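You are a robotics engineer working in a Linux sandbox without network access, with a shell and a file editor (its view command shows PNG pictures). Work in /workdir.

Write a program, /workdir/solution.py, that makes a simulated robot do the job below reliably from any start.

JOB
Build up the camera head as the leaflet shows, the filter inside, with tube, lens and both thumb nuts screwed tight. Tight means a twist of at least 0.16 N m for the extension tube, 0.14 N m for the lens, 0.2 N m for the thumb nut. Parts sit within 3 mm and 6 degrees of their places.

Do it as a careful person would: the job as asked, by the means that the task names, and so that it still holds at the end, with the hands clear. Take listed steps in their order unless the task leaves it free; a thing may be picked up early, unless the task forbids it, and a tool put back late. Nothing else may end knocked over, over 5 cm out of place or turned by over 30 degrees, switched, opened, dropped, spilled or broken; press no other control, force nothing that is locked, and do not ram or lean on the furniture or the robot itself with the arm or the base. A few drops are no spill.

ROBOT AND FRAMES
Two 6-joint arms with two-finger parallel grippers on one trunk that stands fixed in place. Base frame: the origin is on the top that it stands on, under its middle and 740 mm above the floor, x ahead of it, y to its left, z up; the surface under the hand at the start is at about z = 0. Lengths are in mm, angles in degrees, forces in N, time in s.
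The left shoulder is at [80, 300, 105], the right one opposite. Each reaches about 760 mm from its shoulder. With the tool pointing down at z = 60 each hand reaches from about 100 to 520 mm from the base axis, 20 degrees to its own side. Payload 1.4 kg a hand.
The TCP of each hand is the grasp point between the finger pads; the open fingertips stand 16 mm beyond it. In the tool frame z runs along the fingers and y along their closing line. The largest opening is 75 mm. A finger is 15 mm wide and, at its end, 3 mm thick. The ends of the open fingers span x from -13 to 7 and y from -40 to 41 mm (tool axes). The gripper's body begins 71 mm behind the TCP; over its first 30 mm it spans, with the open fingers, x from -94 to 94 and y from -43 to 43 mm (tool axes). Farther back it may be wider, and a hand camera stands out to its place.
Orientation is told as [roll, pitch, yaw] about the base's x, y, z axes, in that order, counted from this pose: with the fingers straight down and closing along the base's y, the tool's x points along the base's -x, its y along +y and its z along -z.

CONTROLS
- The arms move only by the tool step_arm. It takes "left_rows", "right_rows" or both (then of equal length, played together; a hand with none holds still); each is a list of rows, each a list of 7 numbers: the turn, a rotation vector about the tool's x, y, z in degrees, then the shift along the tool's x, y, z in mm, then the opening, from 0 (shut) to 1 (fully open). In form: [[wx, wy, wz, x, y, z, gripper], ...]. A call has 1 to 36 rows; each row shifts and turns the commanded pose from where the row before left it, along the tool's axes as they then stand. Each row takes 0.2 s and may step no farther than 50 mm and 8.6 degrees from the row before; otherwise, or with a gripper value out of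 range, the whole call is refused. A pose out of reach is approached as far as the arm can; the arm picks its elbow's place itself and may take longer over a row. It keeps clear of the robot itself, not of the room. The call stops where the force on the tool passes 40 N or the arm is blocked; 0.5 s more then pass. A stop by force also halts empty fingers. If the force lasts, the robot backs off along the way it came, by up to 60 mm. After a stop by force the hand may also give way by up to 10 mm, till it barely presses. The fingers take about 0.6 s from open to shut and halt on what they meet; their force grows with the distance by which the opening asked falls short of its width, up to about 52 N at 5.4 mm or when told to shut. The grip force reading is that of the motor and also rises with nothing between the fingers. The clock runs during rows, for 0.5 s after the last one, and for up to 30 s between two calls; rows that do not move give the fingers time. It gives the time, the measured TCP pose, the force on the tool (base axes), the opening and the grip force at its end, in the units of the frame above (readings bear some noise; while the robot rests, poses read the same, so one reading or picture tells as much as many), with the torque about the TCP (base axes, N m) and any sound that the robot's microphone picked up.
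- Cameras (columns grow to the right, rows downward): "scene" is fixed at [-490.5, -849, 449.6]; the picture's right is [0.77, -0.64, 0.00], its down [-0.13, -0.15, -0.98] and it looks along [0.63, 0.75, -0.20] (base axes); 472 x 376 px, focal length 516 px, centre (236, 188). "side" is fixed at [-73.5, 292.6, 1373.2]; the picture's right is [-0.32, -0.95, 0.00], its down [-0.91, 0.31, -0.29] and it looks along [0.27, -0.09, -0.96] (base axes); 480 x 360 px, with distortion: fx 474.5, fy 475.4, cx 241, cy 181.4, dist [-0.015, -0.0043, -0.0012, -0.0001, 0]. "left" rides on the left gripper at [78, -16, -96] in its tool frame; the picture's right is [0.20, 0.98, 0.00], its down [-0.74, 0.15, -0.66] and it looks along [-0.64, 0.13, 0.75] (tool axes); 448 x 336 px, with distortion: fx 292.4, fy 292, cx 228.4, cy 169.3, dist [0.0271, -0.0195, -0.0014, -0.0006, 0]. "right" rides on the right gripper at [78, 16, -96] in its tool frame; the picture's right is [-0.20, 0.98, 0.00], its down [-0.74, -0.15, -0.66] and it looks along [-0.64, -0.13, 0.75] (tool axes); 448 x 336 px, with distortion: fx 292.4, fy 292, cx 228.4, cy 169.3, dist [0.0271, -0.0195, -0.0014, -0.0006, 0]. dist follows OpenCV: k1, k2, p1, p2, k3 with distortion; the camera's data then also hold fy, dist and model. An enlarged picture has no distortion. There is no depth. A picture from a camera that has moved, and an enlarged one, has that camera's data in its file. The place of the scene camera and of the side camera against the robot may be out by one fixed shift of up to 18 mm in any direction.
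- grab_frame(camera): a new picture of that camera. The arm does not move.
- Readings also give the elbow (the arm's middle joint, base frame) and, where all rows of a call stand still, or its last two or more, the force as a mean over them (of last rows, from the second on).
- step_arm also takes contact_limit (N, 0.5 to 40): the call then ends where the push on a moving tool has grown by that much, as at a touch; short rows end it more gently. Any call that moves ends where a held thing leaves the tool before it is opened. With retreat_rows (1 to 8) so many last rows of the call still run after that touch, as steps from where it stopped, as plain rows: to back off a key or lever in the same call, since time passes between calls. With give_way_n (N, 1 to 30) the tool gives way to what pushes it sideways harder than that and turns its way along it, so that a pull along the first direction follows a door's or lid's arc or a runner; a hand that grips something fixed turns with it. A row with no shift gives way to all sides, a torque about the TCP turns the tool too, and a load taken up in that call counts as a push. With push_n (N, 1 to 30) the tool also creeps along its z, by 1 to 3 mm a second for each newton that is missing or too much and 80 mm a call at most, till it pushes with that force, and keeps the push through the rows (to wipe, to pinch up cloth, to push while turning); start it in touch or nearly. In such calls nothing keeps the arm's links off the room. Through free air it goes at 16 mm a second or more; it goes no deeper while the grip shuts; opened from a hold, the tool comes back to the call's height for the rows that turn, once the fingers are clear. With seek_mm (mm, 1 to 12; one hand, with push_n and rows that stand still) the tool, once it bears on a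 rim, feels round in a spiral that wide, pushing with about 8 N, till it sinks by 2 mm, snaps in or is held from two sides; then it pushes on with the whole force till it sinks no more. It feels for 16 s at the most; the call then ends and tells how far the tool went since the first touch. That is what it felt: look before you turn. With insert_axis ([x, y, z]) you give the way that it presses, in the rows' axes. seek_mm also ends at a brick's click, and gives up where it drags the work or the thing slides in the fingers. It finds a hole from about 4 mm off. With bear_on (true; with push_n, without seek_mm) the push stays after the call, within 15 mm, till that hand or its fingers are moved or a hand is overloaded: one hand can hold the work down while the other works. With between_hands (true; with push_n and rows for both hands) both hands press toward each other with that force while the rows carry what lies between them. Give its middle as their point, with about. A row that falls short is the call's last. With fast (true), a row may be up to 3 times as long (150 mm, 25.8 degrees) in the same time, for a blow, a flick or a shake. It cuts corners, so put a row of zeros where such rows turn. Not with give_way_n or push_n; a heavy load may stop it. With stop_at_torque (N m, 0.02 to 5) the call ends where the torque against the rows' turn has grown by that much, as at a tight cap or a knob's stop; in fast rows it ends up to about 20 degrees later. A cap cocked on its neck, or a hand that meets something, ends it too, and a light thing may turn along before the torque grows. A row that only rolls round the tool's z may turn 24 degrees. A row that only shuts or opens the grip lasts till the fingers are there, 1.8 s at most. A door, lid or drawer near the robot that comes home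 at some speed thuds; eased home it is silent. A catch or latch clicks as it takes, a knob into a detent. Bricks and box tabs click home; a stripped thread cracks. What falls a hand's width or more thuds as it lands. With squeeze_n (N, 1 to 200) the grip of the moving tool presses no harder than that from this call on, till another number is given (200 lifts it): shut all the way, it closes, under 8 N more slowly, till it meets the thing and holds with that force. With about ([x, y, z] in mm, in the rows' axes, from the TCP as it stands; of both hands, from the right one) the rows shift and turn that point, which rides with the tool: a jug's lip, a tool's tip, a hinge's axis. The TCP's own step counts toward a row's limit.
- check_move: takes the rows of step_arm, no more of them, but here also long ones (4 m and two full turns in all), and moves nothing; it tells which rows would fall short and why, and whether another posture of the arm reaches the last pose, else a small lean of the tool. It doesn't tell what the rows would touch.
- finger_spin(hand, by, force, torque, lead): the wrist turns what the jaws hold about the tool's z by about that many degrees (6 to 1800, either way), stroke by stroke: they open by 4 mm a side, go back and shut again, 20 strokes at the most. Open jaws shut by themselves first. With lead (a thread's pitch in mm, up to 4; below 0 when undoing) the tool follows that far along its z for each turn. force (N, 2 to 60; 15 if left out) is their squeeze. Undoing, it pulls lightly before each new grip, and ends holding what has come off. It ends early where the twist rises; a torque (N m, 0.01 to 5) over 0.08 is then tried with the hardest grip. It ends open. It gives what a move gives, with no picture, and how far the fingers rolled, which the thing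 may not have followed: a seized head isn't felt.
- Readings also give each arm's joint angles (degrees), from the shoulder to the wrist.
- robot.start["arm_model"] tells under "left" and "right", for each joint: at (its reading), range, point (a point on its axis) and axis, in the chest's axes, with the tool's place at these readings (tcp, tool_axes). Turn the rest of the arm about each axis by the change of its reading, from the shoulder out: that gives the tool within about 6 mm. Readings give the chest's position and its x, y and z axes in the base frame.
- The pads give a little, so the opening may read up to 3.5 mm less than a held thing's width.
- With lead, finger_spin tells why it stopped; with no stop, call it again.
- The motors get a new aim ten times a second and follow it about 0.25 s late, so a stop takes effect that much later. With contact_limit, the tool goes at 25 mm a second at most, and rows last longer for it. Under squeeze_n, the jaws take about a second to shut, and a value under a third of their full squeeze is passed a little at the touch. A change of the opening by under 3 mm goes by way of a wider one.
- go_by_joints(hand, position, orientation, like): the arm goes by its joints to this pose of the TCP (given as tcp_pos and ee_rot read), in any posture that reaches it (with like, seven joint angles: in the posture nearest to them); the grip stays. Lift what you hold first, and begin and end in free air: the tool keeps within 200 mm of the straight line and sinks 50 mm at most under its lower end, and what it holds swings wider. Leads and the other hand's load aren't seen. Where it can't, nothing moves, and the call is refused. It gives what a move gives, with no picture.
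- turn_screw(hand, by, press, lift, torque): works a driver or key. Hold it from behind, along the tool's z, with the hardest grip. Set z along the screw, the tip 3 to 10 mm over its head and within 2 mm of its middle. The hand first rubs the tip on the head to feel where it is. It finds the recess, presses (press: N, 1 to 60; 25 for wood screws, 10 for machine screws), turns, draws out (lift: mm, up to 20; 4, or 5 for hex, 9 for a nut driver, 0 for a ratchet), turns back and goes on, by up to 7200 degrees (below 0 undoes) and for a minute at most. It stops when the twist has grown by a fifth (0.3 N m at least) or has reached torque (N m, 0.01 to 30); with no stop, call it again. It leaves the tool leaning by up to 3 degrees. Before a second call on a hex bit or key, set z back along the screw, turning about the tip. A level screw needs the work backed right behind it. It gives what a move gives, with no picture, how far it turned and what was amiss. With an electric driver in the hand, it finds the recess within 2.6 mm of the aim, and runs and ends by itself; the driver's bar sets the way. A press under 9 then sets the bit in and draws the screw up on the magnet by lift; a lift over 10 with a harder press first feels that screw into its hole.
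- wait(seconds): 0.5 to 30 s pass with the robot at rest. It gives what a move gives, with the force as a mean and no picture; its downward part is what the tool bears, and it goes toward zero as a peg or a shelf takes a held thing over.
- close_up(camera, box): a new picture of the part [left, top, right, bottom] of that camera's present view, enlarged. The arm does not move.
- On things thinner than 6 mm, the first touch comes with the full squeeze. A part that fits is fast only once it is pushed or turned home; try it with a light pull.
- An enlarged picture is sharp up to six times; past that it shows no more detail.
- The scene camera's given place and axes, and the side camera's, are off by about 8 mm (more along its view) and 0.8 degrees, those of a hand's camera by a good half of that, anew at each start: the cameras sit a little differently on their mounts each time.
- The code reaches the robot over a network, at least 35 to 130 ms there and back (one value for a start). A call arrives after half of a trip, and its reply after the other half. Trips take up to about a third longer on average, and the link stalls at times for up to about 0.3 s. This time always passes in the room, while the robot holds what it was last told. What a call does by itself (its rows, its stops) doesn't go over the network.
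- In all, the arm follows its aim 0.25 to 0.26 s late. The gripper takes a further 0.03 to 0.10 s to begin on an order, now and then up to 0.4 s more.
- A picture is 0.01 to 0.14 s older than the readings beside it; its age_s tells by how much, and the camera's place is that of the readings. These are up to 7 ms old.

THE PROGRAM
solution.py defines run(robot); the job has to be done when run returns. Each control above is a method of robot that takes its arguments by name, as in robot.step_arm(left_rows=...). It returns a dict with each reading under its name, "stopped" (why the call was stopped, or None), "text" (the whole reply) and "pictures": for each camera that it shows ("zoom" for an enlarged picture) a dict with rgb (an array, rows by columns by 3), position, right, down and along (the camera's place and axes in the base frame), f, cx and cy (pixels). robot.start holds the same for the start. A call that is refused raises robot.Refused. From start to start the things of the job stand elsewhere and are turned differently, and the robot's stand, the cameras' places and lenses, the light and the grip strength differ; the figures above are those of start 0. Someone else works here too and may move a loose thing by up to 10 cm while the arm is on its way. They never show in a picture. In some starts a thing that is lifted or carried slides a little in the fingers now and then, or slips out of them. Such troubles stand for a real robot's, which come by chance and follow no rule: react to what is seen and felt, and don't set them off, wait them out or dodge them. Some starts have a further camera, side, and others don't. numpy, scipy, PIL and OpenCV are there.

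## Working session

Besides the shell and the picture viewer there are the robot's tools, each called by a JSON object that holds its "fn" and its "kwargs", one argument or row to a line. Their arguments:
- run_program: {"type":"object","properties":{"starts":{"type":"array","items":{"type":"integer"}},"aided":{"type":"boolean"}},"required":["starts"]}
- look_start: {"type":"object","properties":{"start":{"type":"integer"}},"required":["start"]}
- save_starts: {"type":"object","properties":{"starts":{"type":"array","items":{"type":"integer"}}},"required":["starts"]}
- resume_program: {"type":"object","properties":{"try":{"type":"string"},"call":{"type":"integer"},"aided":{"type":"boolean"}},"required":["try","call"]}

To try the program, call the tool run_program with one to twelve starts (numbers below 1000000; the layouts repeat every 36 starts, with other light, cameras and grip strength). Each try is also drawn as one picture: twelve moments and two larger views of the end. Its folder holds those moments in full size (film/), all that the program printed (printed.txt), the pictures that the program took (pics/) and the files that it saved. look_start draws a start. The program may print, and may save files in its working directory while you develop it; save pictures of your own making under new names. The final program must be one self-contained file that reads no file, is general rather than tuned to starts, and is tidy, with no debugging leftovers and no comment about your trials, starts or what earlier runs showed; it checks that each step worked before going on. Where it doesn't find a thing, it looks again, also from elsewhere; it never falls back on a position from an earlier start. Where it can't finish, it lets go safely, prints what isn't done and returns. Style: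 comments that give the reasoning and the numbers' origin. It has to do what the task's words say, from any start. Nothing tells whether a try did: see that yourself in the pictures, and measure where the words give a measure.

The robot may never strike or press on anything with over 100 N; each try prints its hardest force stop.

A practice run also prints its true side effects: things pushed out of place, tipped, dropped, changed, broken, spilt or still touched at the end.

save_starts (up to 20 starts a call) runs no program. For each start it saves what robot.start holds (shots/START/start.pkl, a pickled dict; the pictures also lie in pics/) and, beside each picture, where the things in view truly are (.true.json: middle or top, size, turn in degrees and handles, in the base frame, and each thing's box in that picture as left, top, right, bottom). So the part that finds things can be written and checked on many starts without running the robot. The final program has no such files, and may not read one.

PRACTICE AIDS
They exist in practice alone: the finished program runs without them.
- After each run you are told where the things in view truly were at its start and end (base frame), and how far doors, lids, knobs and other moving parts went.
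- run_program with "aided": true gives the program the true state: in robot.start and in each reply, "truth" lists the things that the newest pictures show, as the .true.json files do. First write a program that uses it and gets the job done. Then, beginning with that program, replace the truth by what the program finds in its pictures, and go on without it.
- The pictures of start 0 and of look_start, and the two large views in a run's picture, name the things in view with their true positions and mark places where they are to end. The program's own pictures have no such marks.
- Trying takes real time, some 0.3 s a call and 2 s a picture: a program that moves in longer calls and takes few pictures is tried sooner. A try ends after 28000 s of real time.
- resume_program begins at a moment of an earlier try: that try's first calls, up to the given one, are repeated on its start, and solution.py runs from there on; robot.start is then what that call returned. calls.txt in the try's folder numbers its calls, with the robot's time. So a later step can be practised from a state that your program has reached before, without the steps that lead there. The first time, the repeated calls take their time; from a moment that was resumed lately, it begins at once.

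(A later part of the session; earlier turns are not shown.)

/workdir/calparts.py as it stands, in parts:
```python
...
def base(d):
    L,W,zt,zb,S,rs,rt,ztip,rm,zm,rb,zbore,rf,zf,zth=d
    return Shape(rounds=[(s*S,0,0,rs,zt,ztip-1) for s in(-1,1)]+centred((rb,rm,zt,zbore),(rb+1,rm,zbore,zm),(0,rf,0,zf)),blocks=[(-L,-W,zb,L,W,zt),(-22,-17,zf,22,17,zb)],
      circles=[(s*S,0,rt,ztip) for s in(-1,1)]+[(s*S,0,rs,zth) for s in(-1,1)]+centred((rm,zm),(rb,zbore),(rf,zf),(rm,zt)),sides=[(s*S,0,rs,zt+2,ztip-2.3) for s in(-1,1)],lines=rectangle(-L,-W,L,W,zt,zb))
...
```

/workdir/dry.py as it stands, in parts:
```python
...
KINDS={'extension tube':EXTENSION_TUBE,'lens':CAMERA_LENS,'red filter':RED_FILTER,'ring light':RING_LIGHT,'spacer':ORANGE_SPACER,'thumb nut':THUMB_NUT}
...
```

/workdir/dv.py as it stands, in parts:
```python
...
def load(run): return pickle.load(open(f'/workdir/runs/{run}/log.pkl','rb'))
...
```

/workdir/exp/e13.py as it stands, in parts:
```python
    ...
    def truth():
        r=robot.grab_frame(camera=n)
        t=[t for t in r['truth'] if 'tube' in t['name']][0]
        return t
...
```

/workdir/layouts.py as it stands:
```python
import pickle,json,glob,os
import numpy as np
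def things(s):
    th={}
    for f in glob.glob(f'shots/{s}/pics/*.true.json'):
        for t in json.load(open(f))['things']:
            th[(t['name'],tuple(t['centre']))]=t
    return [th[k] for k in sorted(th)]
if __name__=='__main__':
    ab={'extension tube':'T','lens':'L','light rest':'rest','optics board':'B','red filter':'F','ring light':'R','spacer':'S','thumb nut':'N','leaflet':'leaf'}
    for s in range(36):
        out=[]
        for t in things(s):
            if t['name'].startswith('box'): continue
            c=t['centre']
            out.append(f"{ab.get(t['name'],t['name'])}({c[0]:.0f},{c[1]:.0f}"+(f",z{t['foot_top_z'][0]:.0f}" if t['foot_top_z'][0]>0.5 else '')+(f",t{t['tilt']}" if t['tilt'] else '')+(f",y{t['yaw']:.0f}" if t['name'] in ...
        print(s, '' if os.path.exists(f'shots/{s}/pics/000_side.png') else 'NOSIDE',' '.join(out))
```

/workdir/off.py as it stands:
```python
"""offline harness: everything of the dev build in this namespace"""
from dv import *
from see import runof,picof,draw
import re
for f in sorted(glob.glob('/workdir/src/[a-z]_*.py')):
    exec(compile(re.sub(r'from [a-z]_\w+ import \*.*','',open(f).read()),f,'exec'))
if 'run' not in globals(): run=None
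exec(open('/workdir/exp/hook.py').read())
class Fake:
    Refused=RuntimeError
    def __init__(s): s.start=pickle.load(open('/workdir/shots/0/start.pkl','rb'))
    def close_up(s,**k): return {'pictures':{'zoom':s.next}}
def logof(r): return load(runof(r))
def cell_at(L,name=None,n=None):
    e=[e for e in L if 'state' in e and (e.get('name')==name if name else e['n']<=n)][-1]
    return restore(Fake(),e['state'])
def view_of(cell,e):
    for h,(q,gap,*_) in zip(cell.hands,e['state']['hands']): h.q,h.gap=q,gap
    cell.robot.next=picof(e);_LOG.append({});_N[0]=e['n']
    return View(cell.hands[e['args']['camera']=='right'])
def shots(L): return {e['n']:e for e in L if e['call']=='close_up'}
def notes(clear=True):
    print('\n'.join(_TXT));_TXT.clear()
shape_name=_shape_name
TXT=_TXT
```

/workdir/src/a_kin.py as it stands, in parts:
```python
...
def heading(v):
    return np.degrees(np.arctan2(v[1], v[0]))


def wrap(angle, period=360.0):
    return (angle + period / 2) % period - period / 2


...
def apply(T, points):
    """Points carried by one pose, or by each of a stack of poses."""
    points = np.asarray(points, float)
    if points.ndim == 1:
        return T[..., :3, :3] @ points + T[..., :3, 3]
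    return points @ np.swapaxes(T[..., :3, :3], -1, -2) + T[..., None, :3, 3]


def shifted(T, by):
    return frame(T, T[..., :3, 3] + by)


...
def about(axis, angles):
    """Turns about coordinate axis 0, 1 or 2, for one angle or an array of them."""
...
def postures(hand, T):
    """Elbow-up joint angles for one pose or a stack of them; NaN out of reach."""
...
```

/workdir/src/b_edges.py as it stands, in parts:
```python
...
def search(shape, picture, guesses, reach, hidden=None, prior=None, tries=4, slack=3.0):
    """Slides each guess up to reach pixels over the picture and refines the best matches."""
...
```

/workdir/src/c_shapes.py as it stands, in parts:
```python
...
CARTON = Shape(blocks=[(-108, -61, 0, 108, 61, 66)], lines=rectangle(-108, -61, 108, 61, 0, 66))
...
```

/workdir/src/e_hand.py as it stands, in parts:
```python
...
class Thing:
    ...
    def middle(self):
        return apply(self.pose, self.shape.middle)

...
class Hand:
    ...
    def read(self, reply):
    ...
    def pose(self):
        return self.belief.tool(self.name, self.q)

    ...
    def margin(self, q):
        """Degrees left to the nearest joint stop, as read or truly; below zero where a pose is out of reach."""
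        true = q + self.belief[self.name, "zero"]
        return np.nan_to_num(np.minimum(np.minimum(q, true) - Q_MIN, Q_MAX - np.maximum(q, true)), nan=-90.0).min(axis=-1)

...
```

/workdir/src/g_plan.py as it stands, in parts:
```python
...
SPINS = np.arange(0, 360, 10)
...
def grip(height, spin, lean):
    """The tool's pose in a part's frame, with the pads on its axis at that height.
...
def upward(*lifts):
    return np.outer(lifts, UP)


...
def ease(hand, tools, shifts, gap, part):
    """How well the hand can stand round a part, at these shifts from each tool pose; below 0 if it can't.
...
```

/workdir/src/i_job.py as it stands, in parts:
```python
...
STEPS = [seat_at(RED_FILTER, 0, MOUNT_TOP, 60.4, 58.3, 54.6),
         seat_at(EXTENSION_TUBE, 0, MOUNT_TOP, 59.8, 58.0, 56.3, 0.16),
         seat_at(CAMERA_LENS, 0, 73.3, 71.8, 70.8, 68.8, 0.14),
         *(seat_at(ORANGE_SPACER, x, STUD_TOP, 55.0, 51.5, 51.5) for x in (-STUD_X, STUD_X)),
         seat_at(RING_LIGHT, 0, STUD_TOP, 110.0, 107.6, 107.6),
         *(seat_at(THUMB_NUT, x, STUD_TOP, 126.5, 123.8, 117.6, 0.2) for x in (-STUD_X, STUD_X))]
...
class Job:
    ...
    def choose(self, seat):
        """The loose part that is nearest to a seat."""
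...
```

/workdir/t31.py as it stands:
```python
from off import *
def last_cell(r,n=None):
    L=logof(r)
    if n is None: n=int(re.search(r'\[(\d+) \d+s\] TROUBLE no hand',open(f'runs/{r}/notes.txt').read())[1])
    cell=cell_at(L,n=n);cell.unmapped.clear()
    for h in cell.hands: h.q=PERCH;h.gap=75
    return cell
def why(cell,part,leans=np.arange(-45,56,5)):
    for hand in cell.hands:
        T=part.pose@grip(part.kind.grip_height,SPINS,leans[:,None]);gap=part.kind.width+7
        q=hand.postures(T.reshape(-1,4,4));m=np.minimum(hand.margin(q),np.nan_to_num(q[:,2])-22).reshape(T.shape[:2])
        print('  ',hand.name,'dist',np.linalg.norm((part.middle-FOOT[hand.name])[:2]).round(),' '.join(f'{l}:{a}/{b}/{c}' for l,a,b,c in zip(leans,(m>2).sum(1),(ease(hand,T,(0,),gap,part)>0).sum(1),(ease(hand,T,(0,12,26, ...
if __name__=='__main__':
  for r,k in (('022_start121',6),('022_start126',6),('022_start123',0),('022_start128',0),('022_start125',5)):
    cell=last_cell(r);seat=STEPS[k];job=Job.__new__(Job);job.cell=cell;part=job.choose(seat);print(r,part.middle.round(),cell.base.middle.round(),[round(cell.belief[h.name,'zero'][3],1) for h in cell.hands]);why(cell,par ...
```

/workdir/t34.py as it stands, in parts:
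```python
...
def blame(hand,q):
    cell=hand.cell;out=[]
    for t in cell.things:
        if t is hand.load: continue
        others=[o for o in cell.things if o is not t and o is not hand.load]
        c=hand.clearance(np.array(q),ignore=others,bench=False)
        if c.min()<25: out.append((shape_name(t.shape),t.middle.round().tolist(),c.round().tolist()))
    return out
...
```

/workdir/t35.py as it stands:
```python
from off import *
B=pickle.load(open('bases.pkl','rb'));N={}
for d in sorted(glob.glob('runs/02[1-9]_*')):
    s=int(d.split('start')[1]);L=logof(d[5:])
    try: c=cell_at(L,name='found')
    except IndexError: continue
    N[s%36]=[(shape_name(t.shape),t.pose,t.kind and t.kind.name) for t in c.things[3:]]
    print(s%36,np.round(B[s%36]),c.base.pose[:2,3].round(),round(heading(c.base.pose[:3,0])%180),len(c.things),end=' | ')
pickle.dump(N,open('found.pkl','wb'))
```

{"fn": "run_program", "kwargs": {
  "starts": [132,133,134,135,136,137,138,139,140,141,142,143]
}}

```text
start 132: the program ran to its end; ended at 1526 s after 666 calls; force stops 0; side effects: none; picture: runs/023_start132/film.png
truly, at the start (base frame, mm): red filter middle [318.0, 350.0, 5.0], turned -116.0 degrees; ring light middle [334.0, -74.0, 8.0], turned -178.0 degrees; spacer middle [495.0, 285.0, 28.0], turned 34.0 degrees; spacer middle [399.0, 511.0, 34.0], turned 4.0 degrees; extension tube middle [450.0, 344.0, 9.0], turned -22.0 degrees; lens middle [289.0, 198.0, 19.0], turned 60.0 degrees; thumb nut middle [279.0, 261.0, 8.0], turned 47.0 degrees; thumb nut middle [213.0, 171.0, 8.0], turned 42.0 degrees; optics board middle [435.0, 490.0, 11.0], turned -70.0 degrees; leaflet middle [647.0, 240.0, 133.0], turned -88.0 degrees; light rest middle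 [410.0, 30.0, 6.0], turned -90.0 degrees
truly, at the end (base frame, mm): ring light middle [370.0, 250.0, 116.0], turned 90.0 degrees; spacer middle [370.0, 194.0, 80.0], turned 52.0 degrees; spacer middle [371.0, 306.0, 80.0], turned 83.0 degrees; extension tube middle [370.0, 250.0, 65.0], turned -15.0 degrees; lens middle [370.0, 250.0, 88.0], turned -58.0 degrees; thumb nut middle [370.0, 194.0, 125.0], turned 58.0 degrees; thumb nut middle [370.0, 306.0, 125.0], turned 138.0 degrees
the left arm stopped: stopped in row 8 (left hand): the held thing left the tool; the commanded pose is now the measured one; trying again
[666 1526s] end real 1503.85 cpu 79.39

start 133: the program ran to its end; ended at 1550 s after 668 calls; force stops 0; side effects: none; picture: runs/023_start133/film.png
truly, at the start (base frame, mm): red filter middle [420.0, 204.0, 5.0], turned -80.0 degrees; ring light middle [230.0, -179.0, 8.0], turned 160.0 degrees; spacer middle [268.0, -25.0, 28.0], turned -137.0 degrees; spacer middle [334.0, 70.0, 34.0], turned -70.0 degrees; extension tube middle [195.0, 49.0, 9.0], turned 147.0 degrees; lens middle [473.0, 39.0, 19.0], turned 164.0 degrees; thumb nut middle [381.0, -52.0, 8.0], turned 131.0 degrees; thumb nut middle [311.0, -337.0, 8.0], turned 107.0 degrees; light rest middle [410.0, -370.0, 6.0], turned -90.0 degrees; optics board middle [370.0, 70.0, 11.0], turned -90.0 degrees; leaflet middle [619.0, -139.0, 133.0], turned -90.0 degrees; box of nitrile gloves middle [690.0, 380.0, 33.0], turned -86.0 degrees
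truly, at the end (base frame, mm): red filter middle [370.0, -150.0, 59.0], turned 144.0 degrees; ring light middle [370.0, -150.0, 116.0], turned -90.0 degrees; spacer middle [370.0, -206.0, 80.0], turned -115.0 degrees; spacer middle [371.0, -94.0, 80.0], turned -39.0 degrees; extension tube middle [370.0, -150.0, 65.0], turned -132.0 degrees; lens middle [370.0, -150.0, 88.0], turned -174.0 degrees; thumb nut middle [370.0, -94.0, 125.0], turned -166.0 degrees; thumb nut middle [370.0, -206.0, 125.0], turned 1.0 degrees; optics board middle [370.0, 70.0, 11.0], turned -90.0 degrees; light rest middle [410.0, -370.0, 6.0], turned -90.0 degrees
the filter is not where it was; trying again
[668 1550s] end real 1476.60 cpu 98.72

start 134: the program ran to its end; ended at 1540 s after 631 calls; force stops 0; side effects: none; picture: runs/023_start134/film.png
truly, at the start (base frame, mm): red filter middle [243.0, -62.0, 5.0], turned -94.0 degrees; ring light middle [396.0, -99.0, 8.0], turned 72.0 degrees; spacer middle [419.0, 254.0, 28.0], turned -160.0 degrees; spacer middle [59.0, 151.0, 28.0], turned 47.0 degrees; extension tube middle [170.0, -91.0, 9.0], turned 47.0 degrees; lens middle [299.0, -21.0, 19.0], turned -84.0 degrees; thumb nut middle [432.0, -270.0, 8.0], turned 130.0 degrees; thumb nut middle [424.0, -357.0, 8.0], turned 172.0 degrees; light rest middle [360.0, -320.0, 6.0], turned -90.0 degrees; optics board middle [320.0, 120.0, 11.0], turned -90.0 degrees; box of nitrile gloves middle [640.0, 430.0, 33.0], turned -86.0 degrees; leaflet middle [586.0, -41.0, 133.0], turned -96.0 degrees
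truly, at the end (base frame, mm): red filter middle [320.0, -100.0, 59.0], turned 127.0 degrees; ring light middle [320.0, -100.0, 116.0], turned 90.0 degrees; spacer middle [321.0, -44.0, 80.0], turned -179.0 degrees; spacer middle [320.0, -156.0, 80.0], turned -131.0 degrees; extension tube middle [320.0, -100.0, 65.0], turned 170.0 degrees; lens middle [320.0, -100.0, 88.0], turned -26.0 degrees; thumb nut middle [320.0, -156.0, 125.0], turned 121.0 degrees; thumb nut middle [320.0, -44.0, 125.0], turned 133.0 degrees; light rest middle [360.0, -320.0, 6.0], turned -90.0 degrees; optics board middle [320.0, 120.0, 11.0], turned -90.0 degrees
the lens is not where it was; trying again
[631 1540s] end real 1454.27 cpu 85.88

start 135: the program ran to its end; ended at 1479 s after 667 calls; force stops 0; side effects: none; picture: runs/023_start135/film.png
truly, at the start (base frame, mm): red filter middle [185.0, 126.0, 5.0], turned 168.0 degrees; ring light middle [370.0, -295.0, 14.0], turned 77.0 degrees; spacer middle [139.0, 92.0, 28.0], turned -67.0 degrees; spacer middle [356.0, 37.0, 28.0], turned -43.0 degrees; extension tube middle [482.0, -80.0, 9.0], turned -145.0 degrees; lens middle [441.0, 250.0, 25.0], turned 72.0 degrees; thumb nut middle [452.0, -184.0, 8.0], turned -139.0 degrees; thumb nut middle [234.0, 19.0, 8.0], turned 65.0 degrees; light rest middle [428.0, -273.0, 6.0], turned -108.0 degrees; optics board middle [405.0, 189.0, 11.0], turned -104.0 degrees; box of nitrile gloves middle [690.0, 480.0, 33.0], turned -86.0 degrees; leaflet middle [652.0, -8.0, 133.0], turned -93.0 degrees
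truly, at the end (base frame, mm): red filter middle [370.0, -50.0, 59.0], turned -19.0 degrees; ring light middle [370.0, -50.0, 116.0], turned 90.0 degrees; spacer middle [370.0, 6.0, 80.0], turned -33.0 degrees; spacer middle [370.0, -106.0, 80.0], turned -4.0 degrees; extension tube middle [370.0, -50.0, 65.0], turned -66.0 degrees; lens middle [370.0, -50.0, 88.0], turned 94.0 degrees; thumb nut middle [370.0, -106.0, 125.0], turned -126.0 degrees; thumb nut middle [370.0, 6.0, 125.0], turned 93.0 degrees; light rest middle [428.0, -273.0, 6.0], turned -107.0 degrees; optics board middle [405.0, 189.0, 11.0], turned -104.0 degrees
[667 1479s] end real 1454.59 cpu 78.05

start 136: the program ran to its end; ended at 1585 s after 705 calls; force stops 0; side effects: none; picture: runs/023_start136/film.png
truly, at the start (base frame, mm): red filter middle [476.0, 537.0, 8.0], turned -69.0 degrees; ring light middle [441.0, 175.0, 11.0], turned 109.0 degrees; spacer middle [632.0, 377.0, 28.0], turned 178.0 degrees; spacer middle [456.0, 273.0, 28.0], turned -16.0 degrees; extension tube middle [222.0, 555.0, 9.0], turned 36.0 degrees; lens middle [186.0, 295.0, 19.0], turned 137.0 degrees; thumb nut middle [289.0, 191.0, 8.0], turned 85.0 degrees; thumb nut middle [147.0, 59.0, 8.0], turned 32.0 degrees; optics board middle [401.0, 497.0, 11.0], turned -97.0 degrees; leaflet middle [620.0, 129.0, 133.0], turned -89.0 degrees; light rest middle [410.0, 30.0, 6.0], turned -90.0 degrees
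truly, at the end (base frame, mm): red filter middle [370.0, 250.0, 59.0], turned 5.0 degrees; ring light middle [370.0, 250.0, 116.0], turned 90.0 degrees; spacer middle [370.0, 306.0, 80.0], turned -120.0 degrees; spacer middle [371.0, 194.0, 80.0], turned 15.0 degrees; extension tube middle [370.0, 250.0, 65.0], turned 137.0 degrees; lens middle [370.0, 250.0, 88.0], turned -171.0 degrees; thumb nut middle [370.0, 194.0, 125.0], turned 101.0 degrees; thumb nut middle [370.0, 306.0, 125.0], turned 127.0 degrees
[705 1585s] end real 1519.27 cpu 94.32

start 137: the program ran to its end; ended at 1487 s after 635 calls; force stops 0; side effects: none; picture: runs/023_start137/film.png
truly, at the start (base frame, mm): red filter middle [573.0, 213.0, 5.0], turned 160.0 degrees; ring light middle [267.0, -270.0, 14.0], turned -148.0 degrees; spacer middle [293.0, -16.0, 28.0], turned 175.0 degrees; spacer middle [449.0, 32.0, 28.0], turned -120.0 degrees; extension tube middle [214.0, 151.0, 9.0], turned -77.0 degrees; lens middle [412.0, 204.0, 25.0], turned 5.0 degrees; thumb nut middle [226.0, -129.0, 8.0], turned -149.0 degrees; thumb nut middle [389.0, 44.0, 8.0], turned -74.0 degrees; optics board middle [355.0, 216.0, 11.0], turned -104.0 degrees; light rest middle [324.0, -180.0, 6.0], turned -70.0 degrees; leaflet middle [610.0, -44.0, 133.0], turned -85.0 degrees; box of nitrile gloves middle [690.0, 480.0, 33.0], turned -86.0 degrees
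truly, at the end (base frame, mm): red filter middle [370.0, -50.0, 59.0], turned 154.0 degrees; ring light middle [370.0, -50.0, 116.0], turned -90.0 degrees; spacer middle [370.0, -106.0, 80.0], turned -142.0 degrees; spacer middle [370.0, 6.0, 80.0], turned -66.0 degrees; extension tube middle [370.0, -50.0, 65.0], turned -21.0 degrees; lens middle [370.0, -50.0, 88.0], turned -73.0 degrees; thumb nut middle [370.0, -106.0, 125.0], turned -128.0 degrees; thumb nut middle [370.0, 6.0, 125.0], turned -100.0 degrees; optics board middle [355.0, 216.0, 11.0], turned -104.0 degrees; light rest middle [324.0, -180.0, 6.0], turned -70.0 degrees
[635 1486s] end real 1447.60 cpu 93.41

start 138: the program ran to its end; ended at 1581 s after 716 calls; force stops 0; side effects: none; picture: runs/023_start138/film.png
truly, at the start (base frame, mm): red filter middle [412.0, 453.0, 5.0], turned -9.0 degrees; ring light middle [187.0, 31.0, 10.0], turned 146.0 degrees; spacer middle [296.0, 78.0, 28.0], turned 175.0 degrees; spacer middle [494.0, 103.0, 28.0], turned 141.0 degrees; extension tube middle [540.0, 163.0, 9.0], turned 119.0 degrees; lens middle [242.0, 383.0, 19.0], turned 40.0 degrees; thumb nut middle [381.0, 51.0, 8.0], turned 116.0 degrees; thumb nut middle [2.0, 97.0, 8.0], turned -165.0 degrees; optics board middle [523.0, 283.0, 11.0], turned -135.0 degrees; leaflet middle [593.0, -49.0, 133.0], turned -143.0 degrees; light rest middle [234.0, -10.0, 6.0], turned -96.0 degrees
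truly, at the end (base frame, mm): red filter middle [368.0, 127.0, 59.0], turned -113.0 degrees; ring light middle [368.0, 127.0, 116.0], turned 45.0 degrees; spacer middle [329.0, 87.0, 80.0], turned 104.0 degrees; spacer middle [408.0, 167.0, 80.0], turned -162.0 degrees; extension tube middle [368.0, 127.0, 65.0], turned -123.0 degrees; lens middle [368.0, 127.0, 88.0], turned -12.0 degrees; thumb nut middle [328.0, 88.0, 125.0], turned 5.0 degrees; thumb nut middle [407.0, 167.0, 125.0], turned 113.0 degrees; light rest middle [234.0, -9.0, 6.0], turned -97.0 degrees
[716 1581s] end real 1524.42 cpu 99.05

start 139: the program ran to its end; ended at 907 s after 394 calls; force stops 0; side effects: none; picture: runs/023_start139/film.png
truly, at the start (base frame, mm): red filter middle [208.0, 116.0, 5.0], turned -178.0 degrees; ring light middle [195.0, -18.0, 8.0], turned 0.0 degrees; spacer middle [147.0, 240.0, 28.0], turned 43.0 degrees; spacer middle [166.0, 123.0, 7.0], turned 153.0 degrees; extension tube middle [377.0, 24.0, 9.0], turned -9.0 degrees; lens middle [355.0, 380.0, 25.0], turned -117.0 degrees; thumb nut middle [133.0, -92.0, 8.0], turned -57.0 degrees; thumb nut middle [198.0, 56.0, 8.0], turned 68.0 degrees; optics board middle [360.0, 309.0, 11.0], turned -98.0 degrees; light rest middle [360.0, -120.0, 6.0], turned -90.0 degrees; leaflet middle [570.0, 15.0, 133.0], turned -95.0 degrees; box of nitrile gloves middle [640.0, 630.0, 33.0], turned -86.0 degrees
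truly, at the end (base frame, mm): red filter middle [320.0, 100.0, 59.0], turned -167.0 degrees; ring light middle [195.0, -18.0, 8.0], turned 0.0 degrees; spacer middle [147.0, 240.0, 28.0], turned 43.0 degrees; spacer middle [320.0, 44.0, 80.0], turned 5.0 degrees; extension tube middle [320.0, 100.0, 65.0], turned -82.0 degrees; lens middle [320.0, 100.0, 88.0], turned -146.0 degrees; thumb nut middle [133.0, -92.0, 8.0], turned -57.0 degrees; thumb nut middle [198.0, 56.0, 8.0], turned 68.0 degrees; optics board middle [360.0, 309.0, 11.0], turned -98.0 degrees; light rest middle [360.0, -120.0, 6.0], turned -90.0 degrees
no hand can move the spacer; trying again
no hand can move the spacer; trying again
no hand can move the spacer; trying again
no hand can move the spacer; trying again
no hand can move the spacer; trying again
no hand can move the spacer; trying again
no hand can move the spacer; trying again
no hand can move the spacer; trying again
Stopped: no hand can move the spacer. Not built in: spacer, ring light, thumb nut, thumb nut.
[394 907s] end real 972.00 cpu 116.64

start 140: the program ran to its end; ended at 985 s after 464 calls; force stops 0; side effects: none; picture: runs/023_start140/film.png
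truly, at the start (base frame, mm): red filter middle [357.0, -10.0, 11.0], turned -45.0 degrees; ring light middle [230.0, -132.0, 8.0], turned 138.0 degrees; spacer middle [135.0, 185.0, 28.0], turned 148.0 degrees; spacer middle [440.0, -142.0, 28.0], turned -26.0 degrees; extension tube middle [379.0, 84.0, 13.0], turned 155.0 degrees; lens middle [432.0, -9.0, 19.0], turned 105.0 degrees; thumb nut middle [194.0, -206.0, 8.0], turned 167.0 degrees; thumb nut middle [352.0, -280.0, 8.0], turned -112.0 degrees; optics board middle [328.0, 165.0, 11.0], turned -54.0 degrees; light rest middle [316.0, -166.0, 6.0], turned -69.0 degrees; leaflet middle [580.0, -29.0, 133.0], turned -86.0 degrees; box of nitrile gloves middle [640.0, 530.0, 33.0], turned -86.0 degrees
truly, at the end (base frame, mm): red filter middle [357.0, -10.0, 11.0], turned -45.0 degrees; ring light middle [230.0, -132.0, 8.0], turned 138.0 degrees; spacer middle [135.0, 185.0, 28.0], turned 148.0 degrees; spacer middle [440.0, -142.0, 28.0], turned -26.0 degrees; extension tube middle [379.0, 84.0, 13.0], turned 155.0 degrees; lens middle [432.0, -9.0, 19.0], turned 105.0 degrees; thumb nut middle [194.0, -206.0, 8.0], turned 167.0 degrees; thumb nut middle [352.0, -280.0, 8.0], turned -112.0 degrees; optics board middle [328.0, 165.0, 11.0], turned -54.0 degrees; light rest middle [316.0, -166.0, 6.0], turned -69.0 degrees
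the filter is not where it was; trying again
the filter is not where it was; trying again
the filter is not where it was; trying again
the filter is not where it was; trying again
the filter is not where it was; trying again
the filter is not where it was; trying again
the filter is not where it was; trying again
the filter is not where it was; trying again
Stopped: the filter is not where it was. Not built in: filter, extension tube, lens, spacer, spacer, ring light, thumb nut, thumb nut.
[464 985s] end real 837.51 cpu 86.22

start 141: the program ran to its end; ended at 1565 s after 657 calls; force stops 0; side effects: none; picture: runs/023_start141/film.png
truly, at the start (base frame, mm): red filter middle [277.0, 186.0, 11.0], turned -94.0 degrees; ring light middle [342.0, -498.0, 15.0], turned 85.0 degrees; spacer middle [452.0, -81.0, 28.0], turned 41.0 degrees; spacer middle [262.0, -52.0, 28.0], turned -2.0 degrees; extension tube middle [327.0, -65.0, 9.0], turned -179.0 degrees; lens middle [535.0, 180.0, 19.0], turned 15.0 degrees; thumb nut middle [156.0, -107.0, 8.0], turned 15.0 degrees; thumb nut middle [443.0, -172.0, 8.0], turned -109.0 degrees; light rest middle [332.0, -394.0, 6.0], turned -78.0 degrees; optics board middle [330.0, 114.0, 11.0], turned -90.0 degrees; leaflet middle [644.0, -121.0, 133.0], turned -82.0 degrees; box of nitrile gloves middle [690.0, 380.0, 33.0], turned -86.0 degrees
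truly, at the end (base frame, mm): red filter middle [370.0, -150.0, 59.0], turned -123.0 degrees; ring light middle [370.0, -150.0, 116.0], turned -90.0 degrees; spacer middle [370.0, -206.0, 80.0], turned 62.0 degrees; spacer middle [370.0, -94.0, 80.0], turned 58.0 degrees; extension tube middle [370.0, -150.0, 65.0], turned 172.0 degrees; lens middle [370.0, -150.0, 88.0], turned -68.0 degrees; thumb nut middle [370.0, -94.0, 125.0], turned -30.0 degrees; thumb nut middle [370.0, -206.0, 125.0], turned 77.0 degrees; optics board middle [330.0, 114.0, 11.0], turned -90.0 degrees; light rest middle [332.0, -394.0, 6.0], turned -78.0 degrees
[657 1565s] end real 1552.42 cpu 96.09

start 142: the program ran to its end; ended at 1479 s after 630 calls; force stops 0; side effects: none; picture: runs/023_start142/film.png
truly, at the start (base frame, mm): red filter middle [124.0, 138.0, 5.0], turned 81.0 degrees; ring light middle [463.0, -14.0, 8.0], turned -69.0 degrees; spacer middle [166.0, 67.0, 28.0], turned 18.0 degrees; spacer middle [497.0, 138.0, 28.0], turned 40.0 degrees; extension tube middle [277.0, -1.0, 9.0], turned -115.0 degrees; lens middle [494.0, 212.0, 19.0], turned -53.0 degrees; thumb nut middle [353.0, -160.0, 8.0], turned -40.0 degrees; thumb nut middle [167.0, -337.0, 8.0], turned 178.0 degrees; light rest middle [410.0, -270.0, 6.0], turned -90.0 degrees; optics board middle [370.0, 170.0, 11.0], turned -90.0 degrees; box of nitrile gloves middle [690.0, 480.0, 33.0], turned -86.0 degrees; leaflet middle [654.0, -3.0, 133.0], turned -89.0 degrees
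truly, at the end (base frame, mm): red filter middle [370.0, -50.0, 59.0], turned 39.0 degrees; ring light middle [370.0, -50.0, 116.0], turned -90.0 degrees; spacer middle [370.0, -106.0, 80.0], turned 59.0 degrees; spacer middle [371.0, 6.0, 80.0], turned 0.0 degrees; extension tube middle [370.0, -50.0, 65.0], turned -35.0 degrees; lens middle [370.0, -50.0, 88.0], turned -14.0 degrees; thumb nut middle [370.0, -106.0, 125.0], turned -128.0 degrees; thumb nut middle [370.0, 6.0, 125.0], turned -14.0 degrees; optics board middle [370.0, 170.0, 11.0], turned -90.0 degrees; light rest middle [410.0, -270.0, 6.0], turned -90.0 degrees
[630 1479s] end real 1467.95 cpu 83.18

start 143: the program ran to its end; ended at 1462 s after 634 calls; force stops 0; side effects: none; picture: runs/023_start143/film.png
truly, at the start (base frame, mm): red filter middle [240.0, 398.0, 5.0], turned 49.0 degrees; ring light middle [505.0, -66.0, 14.0], turned -105.0 degrees; spacer middle [525.0, 450.0, 28.0], turned -141.0 degrees; spacer middle [237.0, 202.0, 28.0], turned 85.0 degrees; extension tube middle [263.0, 311.0, 9.0], turned 177.0 degrees; lens middle [399.0, 333.0, 19.0], turned -71.0 degrees; thumb nut middle [490.0, 113.0, 8.0], turned -72.0 degrees; thumb nut middle [384.0, -125.0, 8.0], turned 156.0 degrees; optics board middle [370.0, 470.0, 11.0], turned -90.0 degrees; leaflet middle [656.0, 326.0, 133.0], turned -87.0 degrees; light rest middle [573.0, 20.0, 6.0], turned -118.0 degrees
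truly, at the end (base frame, mm): red filter middle [370.0, 250.0, 59.0], turned 37.0 degrees; ring light middle [370.0, 250.0, 116.0], turned -90.0 degrees; spacer middle [371.0, 306.0, 80.0], turned -114.0 degrees; spacer middle [370.0, 194.0, 80.0], turned 172.0 degrees; extension tube middle [370.0, 250.0, 65.0], turned 48.0 degrees; lens middle [370.0, 250.0, 88.0], turned -135.0 degrees; thumb nut middle [370.0, 194.0, 125.0], turned -53.0 degrees; thumb nut middle [370.0, 306.0, 125.0], turned 153.0 degrees; optics board middle [370.0, 470.0, 11.0], turned -90.0 degrees
[634 1462s] end real 1417.97 cpu 80.88
```

```bash
cd /workdir; cat v/d1.txt v/d2.txt | cut -c1-260; ./nt 023_start140 "CHECK filter" 12; ./nt 023_start140 "PLAN filter" 30 | grep -v settle
```

```text
83 CHECK filter [376. 0. 4.7] None
84 BEHIND [348. 48. 8.] left
86 CHECK filter [348. 40. 55.7] left
87 l FILTER 0.41 139 at [346.8 34.6 57.9] tilt 12.27 moved [-1.2 -5.4 2.2]
87 l FILTER 0.54 91 at [350.8 23.9 43.6] tilt 13.93 moved [2.8 -16.1 -12.1]
87 l FILTER 0.60 26 at [343.4 39.7 50.] tilt 174.46 moved [-4.6 -0.3 -5.7]
87 l FILTER 0.80 57 at [344.5 43.4 39.] tilt 92.16 moved [-3.5 3.4 -16.7]
88 BEHIND [288. 4. 8.] left
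92 BEHIND [480. -136. 8.] right
96 BEHIND [468. 8. 8.] left
98 BEHIND [464. 76. 8.] left
122 BEHIND [372. 0. 8.] left
126 CHECK filter [372. -16. 4.7] right
139 PLAN filter left True lean 5.00 [45. 43. 67. 67. 96. 43.] [49. 35. 70. 71. 94. 17.]
141 l FILTER 0.00 0 at [358.4 -8.6 15.4] tilt 0.51 moved [-6.7 -1.4 10.9]
141 TROUBLE the filter is not where it was
147 r FILTER 0.00 0 at [354.1 -6.5 19.] tilt 0.51 moved [-11.1 0.7 14.4]
170 BEHIND [360. -44. 8.] right
174 BEHIND [348. 48. 8.] left
178 CHECK filter [372. -20. 4.7] right
179 r FILTER 0.84 80 at [362.2 -9.1 6.8] tilt 0.19 moved [-9.8 10.9 2.1]
179 r FILTER 0.73 12 at [359.2 0.5 18.] tilt 16.47 moved [-12.8 20.5 13.3]
179 r FILTER 0.88 44 at [369.8 -2.7 12.5] tilt 177.72 moved [-2.2 17.3 7.8]
179 r FILTER 0.84 21 at [376.3 -10.3 46.6] tilt 90.07 moved [4.3 9.7 41.9]
180 r FILTER 0.83 133 at [363.8 -7.9 6.3] tilt 0.59 moved [1.6 1.1 -0.6]
182 plans [('left', (1.74)), ('right', (1.9))]
182 PLAN filter right True lean 0.00 [39. 44. 66. 73. 88. 39.] [53. 26. 83. 74. 88. -105.]
184 r FILTER 0.94 42 at [366.8 -7.4 1.7] tilt 2.33 moved [3. 0.5 -4.5]
184 TROUBLE the filter is not where it was
190 r FILTER 0.00 0 at [352.8 -7.3 20.7] tilt 0.59 moved [-11. 0.6 14.4]
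213 BEHIND [356. -48. 8.] right
216 CHECK filter [376. 0. 4.7] None
217 BEHIND [348. 48. 8.] left
219 BEHIND [288. 0. 8.] left
223 BEHIND [480. -136. 8.] right
225 BEHIND [472. -28. 8.] right
229 BEHIND [464. 44. 8.] left
253 BEHIND [372. 0. 8.] left
257 CHECK filter [372. -16. 4.7] right
258 r FILTER 0.92 113 at [365.5 -7. 4.5] tilt 0.88 moved [-6.5 9. -0.2]
258 r FILTER 0.92 113 at [365.5 -7. 4.5] tilt 0.86 moved [-6.5 9. -0.2]
258 r FILTER 0.95 67 at [365.8 -6.7 13.5] tilt 178.82 moved [-6.2 9.3 8.8]
258 r FILTER 0.75 71 at [364.1 -12.1 10.3] tilt 98.38 moved [-7.9 3.9 5.6]
259 r FILTER 0.91 224 at [365.5 -7.2 4.7] tilt 0.51 moved [0. -0.2 0.2]
```

```bash
cd /workdir; python3 see.py 023_start140 127 128 141 147 180 184 190 259 -k; pgrep -af dry.py
```

```text
(no output)
```

View /workdir/v/a.png

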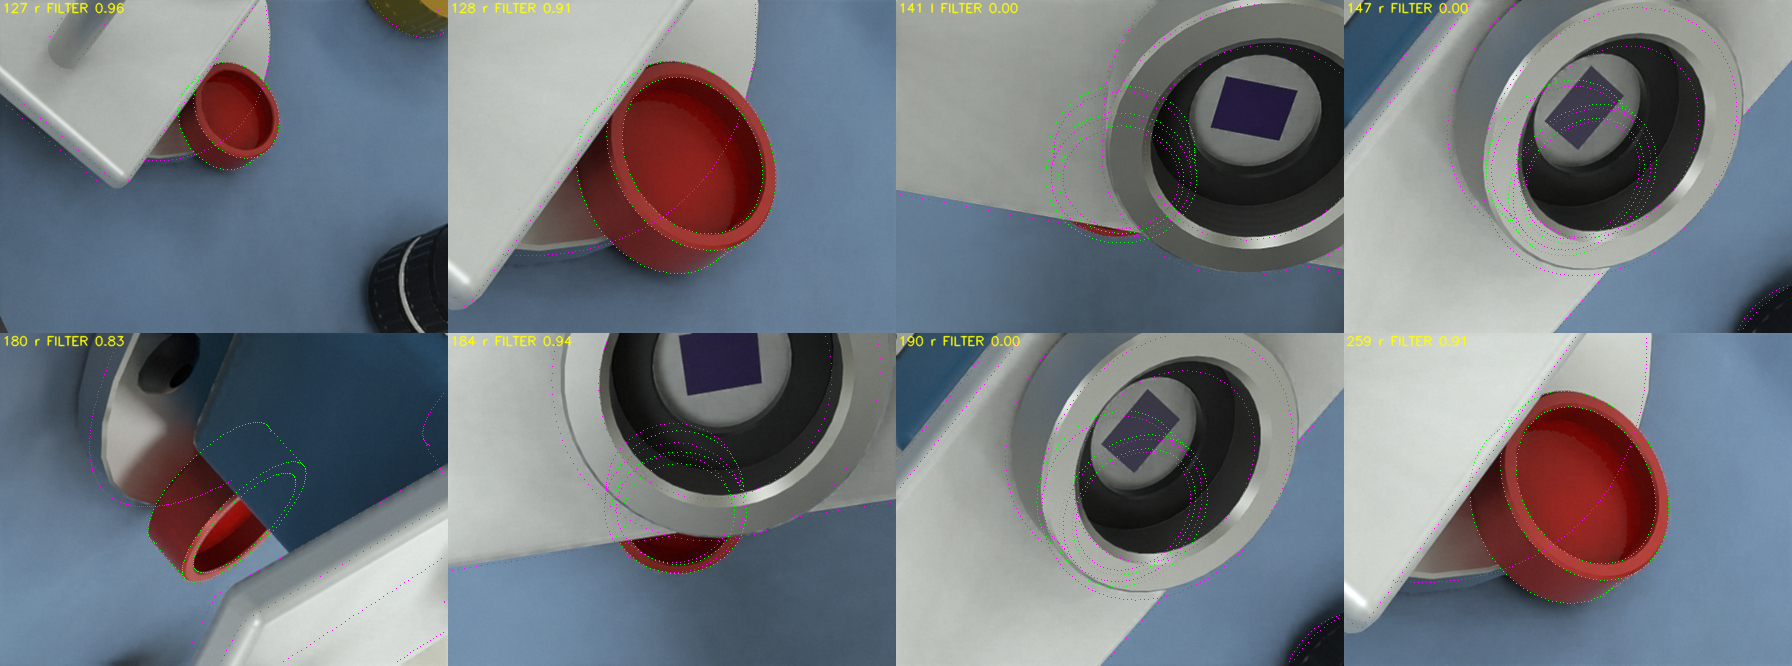

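```bash
cd /workdir; sed -i 's/ease(hand,T,(0,),/ease(hand,T,upward(0),/; s/ease(hand,T,(0,12,26,45),/ease(hand,T,upward(0,12,26,45),/' t31.py; cat > t32.py <<'E'
from t31 import *
for r,k in (('023_start139',4),):
    cell=last_cell(r);seat=STEPS[k];job=Job.__new__(Job);job.cell=cell;part=job.choose(seat);print(r,part.middle.round(),part.pose[:3,2],cell.base.middle.round())
    why(cell,part,np.arange(-70,75,5))
    print([(shape_name(t.shape),t.middle.round().tolist()) for t in cell.things])
E
python3 t32.py; grep -m3 -B1 "no hand" runs/023_start139/notes.txt
```

```text
023_start139 [133. 245.  28.] [ 0.   -0.01  1.  ] [312. 113.  65.]
   left dist 91.0 -70:22/0/0 -65:25/0/0 -60:28/0/0 -55:34/3/0 -50:34/6/0 -45:34/6/0 -40:32/8/0 -35:32/6/0 -30:31/2/0 -25:30/0/0 -20:30/0/0 -15:30/0/0 -10:31/0/0 -5:30/0/0 0:28/0/0 5:26/0/0 10:24/0/0 15:22/0/0 20:20/0/0 25:18/0/0 30:16/0/0 35:14/0/0 40:10/0/0
   right dist 550.0 -70:2/0/0 -65:2/0/0 -60:2/0/0 -55:2/0/0 -50:3/0/0 -45:3/0/0 -40:3/0/0 -35:3/0/0 -30:3/0/0 -25:3/0/0 -20:2/0/0 -15:1/0/0 25:8/0/0 30:11/0/0 35:12/0/0 40:13/0/0 45:14/0/0 50:14/0/0 55:14/0/0 60:14/0/0 65:14/0/0 70:14/0/0
[('POLE', [-102.0, 0.0, 350.0]), ('ARM_FOOT', [60.0, 300.0, 80.0]), ('ARM_FOOT', [60.0, -300.0, 80.0]), ('BASE', [312.0, 113.0, 65.0]), ('LEAFLET', [565.0, 38.0, 133.0]), ('BOARD', [343.0, 324.0, 11.0]), ('REST', [363.0, -114.0, 6.0]), ('CARTON', [818.0, -369.0, 33.0]), ('LIGHT', [193.0, -11.0, 9.0]), ('TUBE', [312.0, 113.0, 65.0]), ('SPACER', [315.0, 57.0, 79.0]), ('SPACER', [133.0, 245.0, 28.0]), ('FILTER', [312.0, 113.0, 59.0]), ('LENS', [312.0, 113.0, 88.0]), ('NUT', [136.0, -87.0, 8.0]), ('NUT', [193.0, 62.0, 8.0])]
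[358 748s] plans [('left', np.float64(-7.85)), ('right', np.float64(-8.26))]
[358 748s] TROUBLE no hand can move the spacer
--
[362 764s] plans [('left', np.float64(-7.85)), ('right', np.float64(-8.26))]
[362 764s] TROUBLE no hand can move the spacer
--
[366 781s] plans [('left', np.float64(-7.85)), ('right', np.float64(-8.26))]
[366 781s] TROUBLE no hand can move the spacer
```

```bash
cd /workdir; cat >> t32.py <<'E'
from t34 import blame
h=cell.hands[0]
for lean in (-50,-40,-30):
    T=part.pose@grip(42,SPINS,lean)
    for i in np.nonzero(ease(h,T,upward(0),22,part)>0)[0][::2]:
        q=h.postures(shifted(T[i],upward(0,12,26,45)));h.gap=22
        print(lean,SPINS[i],q[0].round(),h.margin(q).round(),[b for b in blame(h,q) if b[0]!='SPACER'])
import json
from layouts import things as truth
for d in sorted(glob.glob('runs/02[1-9]_*')):
    s=int(d.split('start')[1]);m=re.search(r'THING CARTON (\[.*\])',open(d+'/notes.txt').read())
    print(s%36,m and np.array(m[1][1:-1].split(),float)[:2].round(),[t['centre'][:2] for t in truth(s%36) if t['name'].startswith('box')],end=' | ')
E
python3 t32.py | tail -n +5
```

```text
-50 0 [ 17.  23. 125.  77.  78.   4.] [ 6.  4.  0. -4.] [('ARM_FOOT', [60.0, 300.0, 80.0], [-1.0, -1.0, -1.0, -1.0]), ('BASE', [312.0, 113.0, 65.0], [18.0, 26.0, 32.0, 37.0]), ('BOARD', [343.0, 324.0, 11.0], [24.0, 33.0, 45.0, 60.0])]
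-50 300 [ 56.  25. 123.  79.  94. -11.] [ 5.  2. -1. -5.] [('ARM_FOOT', [60.0, 300.0, 80.0], [1.0, 1.0, 1.0, 1.0])]
-50 320 [ 43.  25. 122.  79.  89.  -6.] [ 4.  2. -1. -6.] [('ARM_FOOT', [60.0, 300.0, 80.0], [5.0, 5.0, 5.0, 5.0]), ('BASE', [312.0, 113.0, 65.0], [2.0, 11.0, 22.0, 29.0]), ('TUBE', [312.0, 113.0, 65.0], [21.0, 30.0, 39.0, 54.0]), ('LENS', [312.0, 113.0, 88.0], [2.0, 8.0, 18.0, 34.0])]
-40 0 [ 18.  13. 129.  74.  79.   6.] [10.  7.  3. -1.] [('ARM_FOOT', [60.0, 300.0, 80.0], [-1.0, -1.0, -1.0, -1.0])]
-40 300 [ 55.  14. 127.  75.  94. -12.] [ 9.  6.  3. -2.] [('ARM_FOOT', [60.0, 300.0, 80.0], [1.0, 1.0, 1.0, 1.0])]
-40 320 [ 43.  15. 126.  76.  89.  -6.] [ 8.  5.  2. -2.] [('ARM_FOOT', [60.0, 300.0, 80.0], [5.0, 5.0, 5.0, 5.0])]
-40 340 [ 30.  15. 126.  75.  84.   0.] [ 9.  6.  2. -2.] [('ARM_FOOT', [60.0, 300.0, 80.0], [2.0, 2.0, 2.0, 2.0]), ('BASE', [312.0, 113.0, 65.0], [2.0, 10.0, 21.0, 31.0])]
-30 0 [ 20.   2. 132.  71.  81.   9.] [13. 10.  6.  1.] [('ARM_FOOT', [60.0, 300.0, 80.0], [-1.0, -1.0, -1.0, -1.0])]
0 [836. 419.] [] | 1 [691. 353.] [[690.0, 380.0]] | 2 [660. 482.] [[690.0, 480.0]] | 3 [ 780. -404.] [[690.0, 580.0]] | 4 [607. 432.] [[640.0, 430.0]] | 5 [662. 615.] [[690.0, 580.0]] | 6 [635. 537.] [[640.0, 530.0]] | 7 [776. 152.] [[690.0, 480.0]] | 8 [ 843. -231.] [] | 9 [841. 302.] [[690.0, 480.0]] | 10 [834. 219.] [[690.0, 480.0]] | 11 None [] | 12 [ 837. -202.] [[690.0, 580.0]] | 13 [600. 528.] [[640.0, 530.0]] | 14 [840.  70.] [[690.0, 480.0]] | 15 [644. 624.] [[640.0, 630.0]] | 16 [639. 622.] [[640.0, 630.0]] | 17 [673. 724.] [] | 18 [690. 455.] [[690.0, 480.0]] | 19 [604. 565.] [[590.0, 580.0]] | 20 [568. 657.] [[590.0, 680.0]] | 21 [680. 386.] [[690.0, 380.0]] | 22 [ 825. -314.] [[690.0, 480.0]] | 23 [687. 616.] [] | 24 None [] | 25 [669.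 392.] [[690.0, 380.0]] | 26 [644. 405.] [[640.0, 430.0]] | 27 None [[690.0, 480.0]] | 28 [701. 772.] [] | 29 [660. 473.] [[690.0, 480.0]] | 30 [113. 540.] [] | 31 [ 818. -369.] [[640.0, 630.0]] | 32 None [[640.0, 530.0]] | 33 [ 821. -490.] [[690.0, 380.0]] | 34 [690. 465.] [[690.0, 480.0]] | 35 [ 845. -119.] [] | 
```

```bash
cd /workdir; cat > t37.py <<'E'
import glob,re,numpy as np
for d in sorted(glob.glob('runs/02[1-9]_*')):
    s=int(d.split('start')[1]);t=open(d+'/notes.txt').read();t0=t[:t.index('CHECKPOINT mapped')];o=[]
    for name in ('LEAFLET','BOARD','REST','CARTON'):
        m=re.search(f'THING {name} \\[(.*)\\]',t)
        if not m: o.append('-');continue
        c=np.array(m[1].split(),float)[:2]
        F=[(float(a),int(b)) for a,b,p in re.findall(name+r' ([\d.]+) (\d+) at \[([^\]]*)\]',t0) if np.linalg.norm(np.array(p.split(),float)[:2]-c)<14]
        o.append(f'{sum(a*b for a,b in F)/(sum(b for a,b in F)+10):.2f}/{sum(b for a,b in F)}'+(' F' if name=='CARTON' and (c[0]>760 or c[0]<300) else ''))
    print(s%36,*o,end=' | ')
E
python3 t37.py
```

```text
0 0.81/204 0.79/164 0.63/42 0.53/42 F | 1 0.81/240 0.85/441 0.66/90 0.66/106 | 2 0.88/302 0.91/359 0.73/106 0.61/104 | 3 0.91/460 0.95/408 0.66/86 0.00/0 F | 4 0.88/250 0.91/151 0.67/107 0.57/46 | 5 0.88/510 0.81/104 0.68/65 0.77/126 | 6 0.83/543 0.93/147 0.57/213 0.82/304 | 7 0.83/291 0.94/444 0.54/109 0.00/0 F | 8 0.78/376 0.97/476 - 0.51/43 F | 9 0.89/303 0.95/356 0.73/210 0.60/66 F | 10 0.84/276 0.94/558 0.71/108 0.55/162 F | 11 0.82/390 0.90/286 0.72/61 - | 12 0.83/404 0.75/114 0.71/98 0.60/52 F | 13 0.87/285 0.95/509 - 0.56/41 | 14 0.78/296 0.96/492 0.61/117 0.39/18 F | 15 0.83/323 0.97/534 0.69/65 0.48/15 | 16 0.80/290 0.97/433 - 0.69/67 | 17 0.78/528 0.96/389 0.51/47 0.72/75 | 18 0.83/68 0.92/290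 0.54/56 0.61/103 | 19 0.50/38 0.97/653 0.71/179 0.65/44 | 20 0.88/328 0.90/277 0.76/214 0.54/24 | 21 0.87/491 0.91/263 0.67/94 0.67/82 | 22 0.84/284 0.95/500 0.54/164 0.57/28 F | 23 0.85/313 0.96/534 0.68/67 0.72/180 | 24 0.76/268 0.86/148 0.68/64 - | 25 0.83/369 0.94/257 0.65/67 0.68/82 | 26 0.83/102 0.94/426 0.51/29 0.65/112 | 27 0.87/177 0.89/351 0.52/154 - | 28 0.83/64 0.62/46 0.55/25 0.57/17 | 29 0.88/380 0.68/78 0.61/146 0.58/41 | 30 0.73/224 0.92/140 0.57/86 0.51/66 F | 31 0.89/293 0.90/277 0.70/104 0.64/55 F | 32 0.88/273 0.92/291 0.69/76 - | 33 0.86/400 0.90/544 0.63/122 0.52/24 F | 34 0.90/206 0.94/517 0.51/27 0.66/205 | 35 0.76/504 0.95/284 0.62/63 0.58/106 F | 
```

```bash
cd /workdir; python3 t35.py >/dev/null; cat > t38.py <<'E'
from dry import *
F=pickle.load(open('found.pkl','rb'))
for s in range(36):
    T=truth(s);A=[];B=[]
    for n,p,k in F[s]:
        if k:
            m=apply(p,globals()[n].middle)[:2];c=[np.array(t['centre'][:2]) for t in T if KINDS.get(t['name']) and KINDS[t['name']].name==k]
            if c:
                c=min(c,key=lambda c:np.linalg.norm(c-m))
                if np.linalg.norm(c-m)<45: A.append(m);B.append(c)
    A,B=np.array(A),np.array(B);a,b=A-A.mean(0),B-B.mean(0);ang=np.degrees(np.arctan2((a[:,0]*b[:,1]-a[:,1]*b[:,0]).sum(),(a*b).sum()));R=about(2,ang)[:2,:2]
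    o=[f'{s} res{abs(a@R.T-b).max():.0f}']
    for name,tn,per in (('LEAFLET','leaflet',360),('BOARD','optics board',180),('REST','light rest',180)):
        p=[p for n,p,k in F[s] if n==name];t=[t for t in T if t['name']==tn]
        o.append(f"{name[0]}{np.linalg.norm((p[0][:2,3]-A.mean(0))@R.T+B.mean(0)-t[0]['centre'][:2]):.0f}/{wrap(heading(p[0][:3,0])+ang-t[0]['yaw'],per):.0f}" if p and t else '-')
    print(*o,end=' | ')
E
python3 t38.py
```

```text
0 res1 L12/0 B17/1 R4/1 | 1 res1 L6/2 B5/-0 R15/-0 | 2 res2 L2/2 B13/1 R6/-0 | 3 res1 L3/1 B9/1 R4/-1 | 4 res1 L7/2 B4/-0 R5/-0 | 5 res2 L9/0 B2/-1 R2/0 | 6 res1 L5/0 B2/0 R1/-0 | 7 res1 L3/1 B3/0 R5/0 | 8 res1 L6/-3 B2/-1 - | 9 res1 L7/1 B2/0 R11/-1 | 10 res1 L4/1 B6/0 R8/-1 | 11 res2 L0/-0 B1/-0 R3/-0 | 12 res1 L12/-0 B18/0 R10/-0 | 13 res1 L2/-1 B2/-0 - | 14 res2 L1/1 B4/-0 R3/-0 | 15 res2 L6/-2 B4/-0 R11/-1 | 16 res1 L6/-3 B3/-1 - | 17 res1 - B1/-0 R4/-1 | 18 res1 L20/-1 B12/-1 R28/-2 | 19 res1 L475/2 B2/-0 R2/0 | 20 res1 L2/-1 B3/-1 R8/-1 | 21 res1 L7/2 B8/-0 R2/1 | 22 res2 L8/-1 B4/-0 R6/9 | 23 res2 L4/-0 B5/0 R10/-0 | 24 res2 L6/-1 B20/1 R6/0 | 25 res1 L5/2 B4/-1 R11/-1 | 26 res1 L11/-0 B4/1 R21/-1 | 27 res1 L10/-2 B3/-0 R13/-0 | 28 res2 L22/2 B32/1 R27/4 | 29 res1 L7/1 B15/1 R8/-1 | 30 res2 L5/0 B5/0 R6/-1 | 31 res1 L4/1 B2/-0 R10/1 | 32 res1 L8/1 B2/-1 R5/0 | 33 res1 L2/0 B1/0 R2/-0 | 34 res2 L5/-2 B7/-0 R17/-1 | 35 res2 L0/-0 B2/-0 R5/-0 | 
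```

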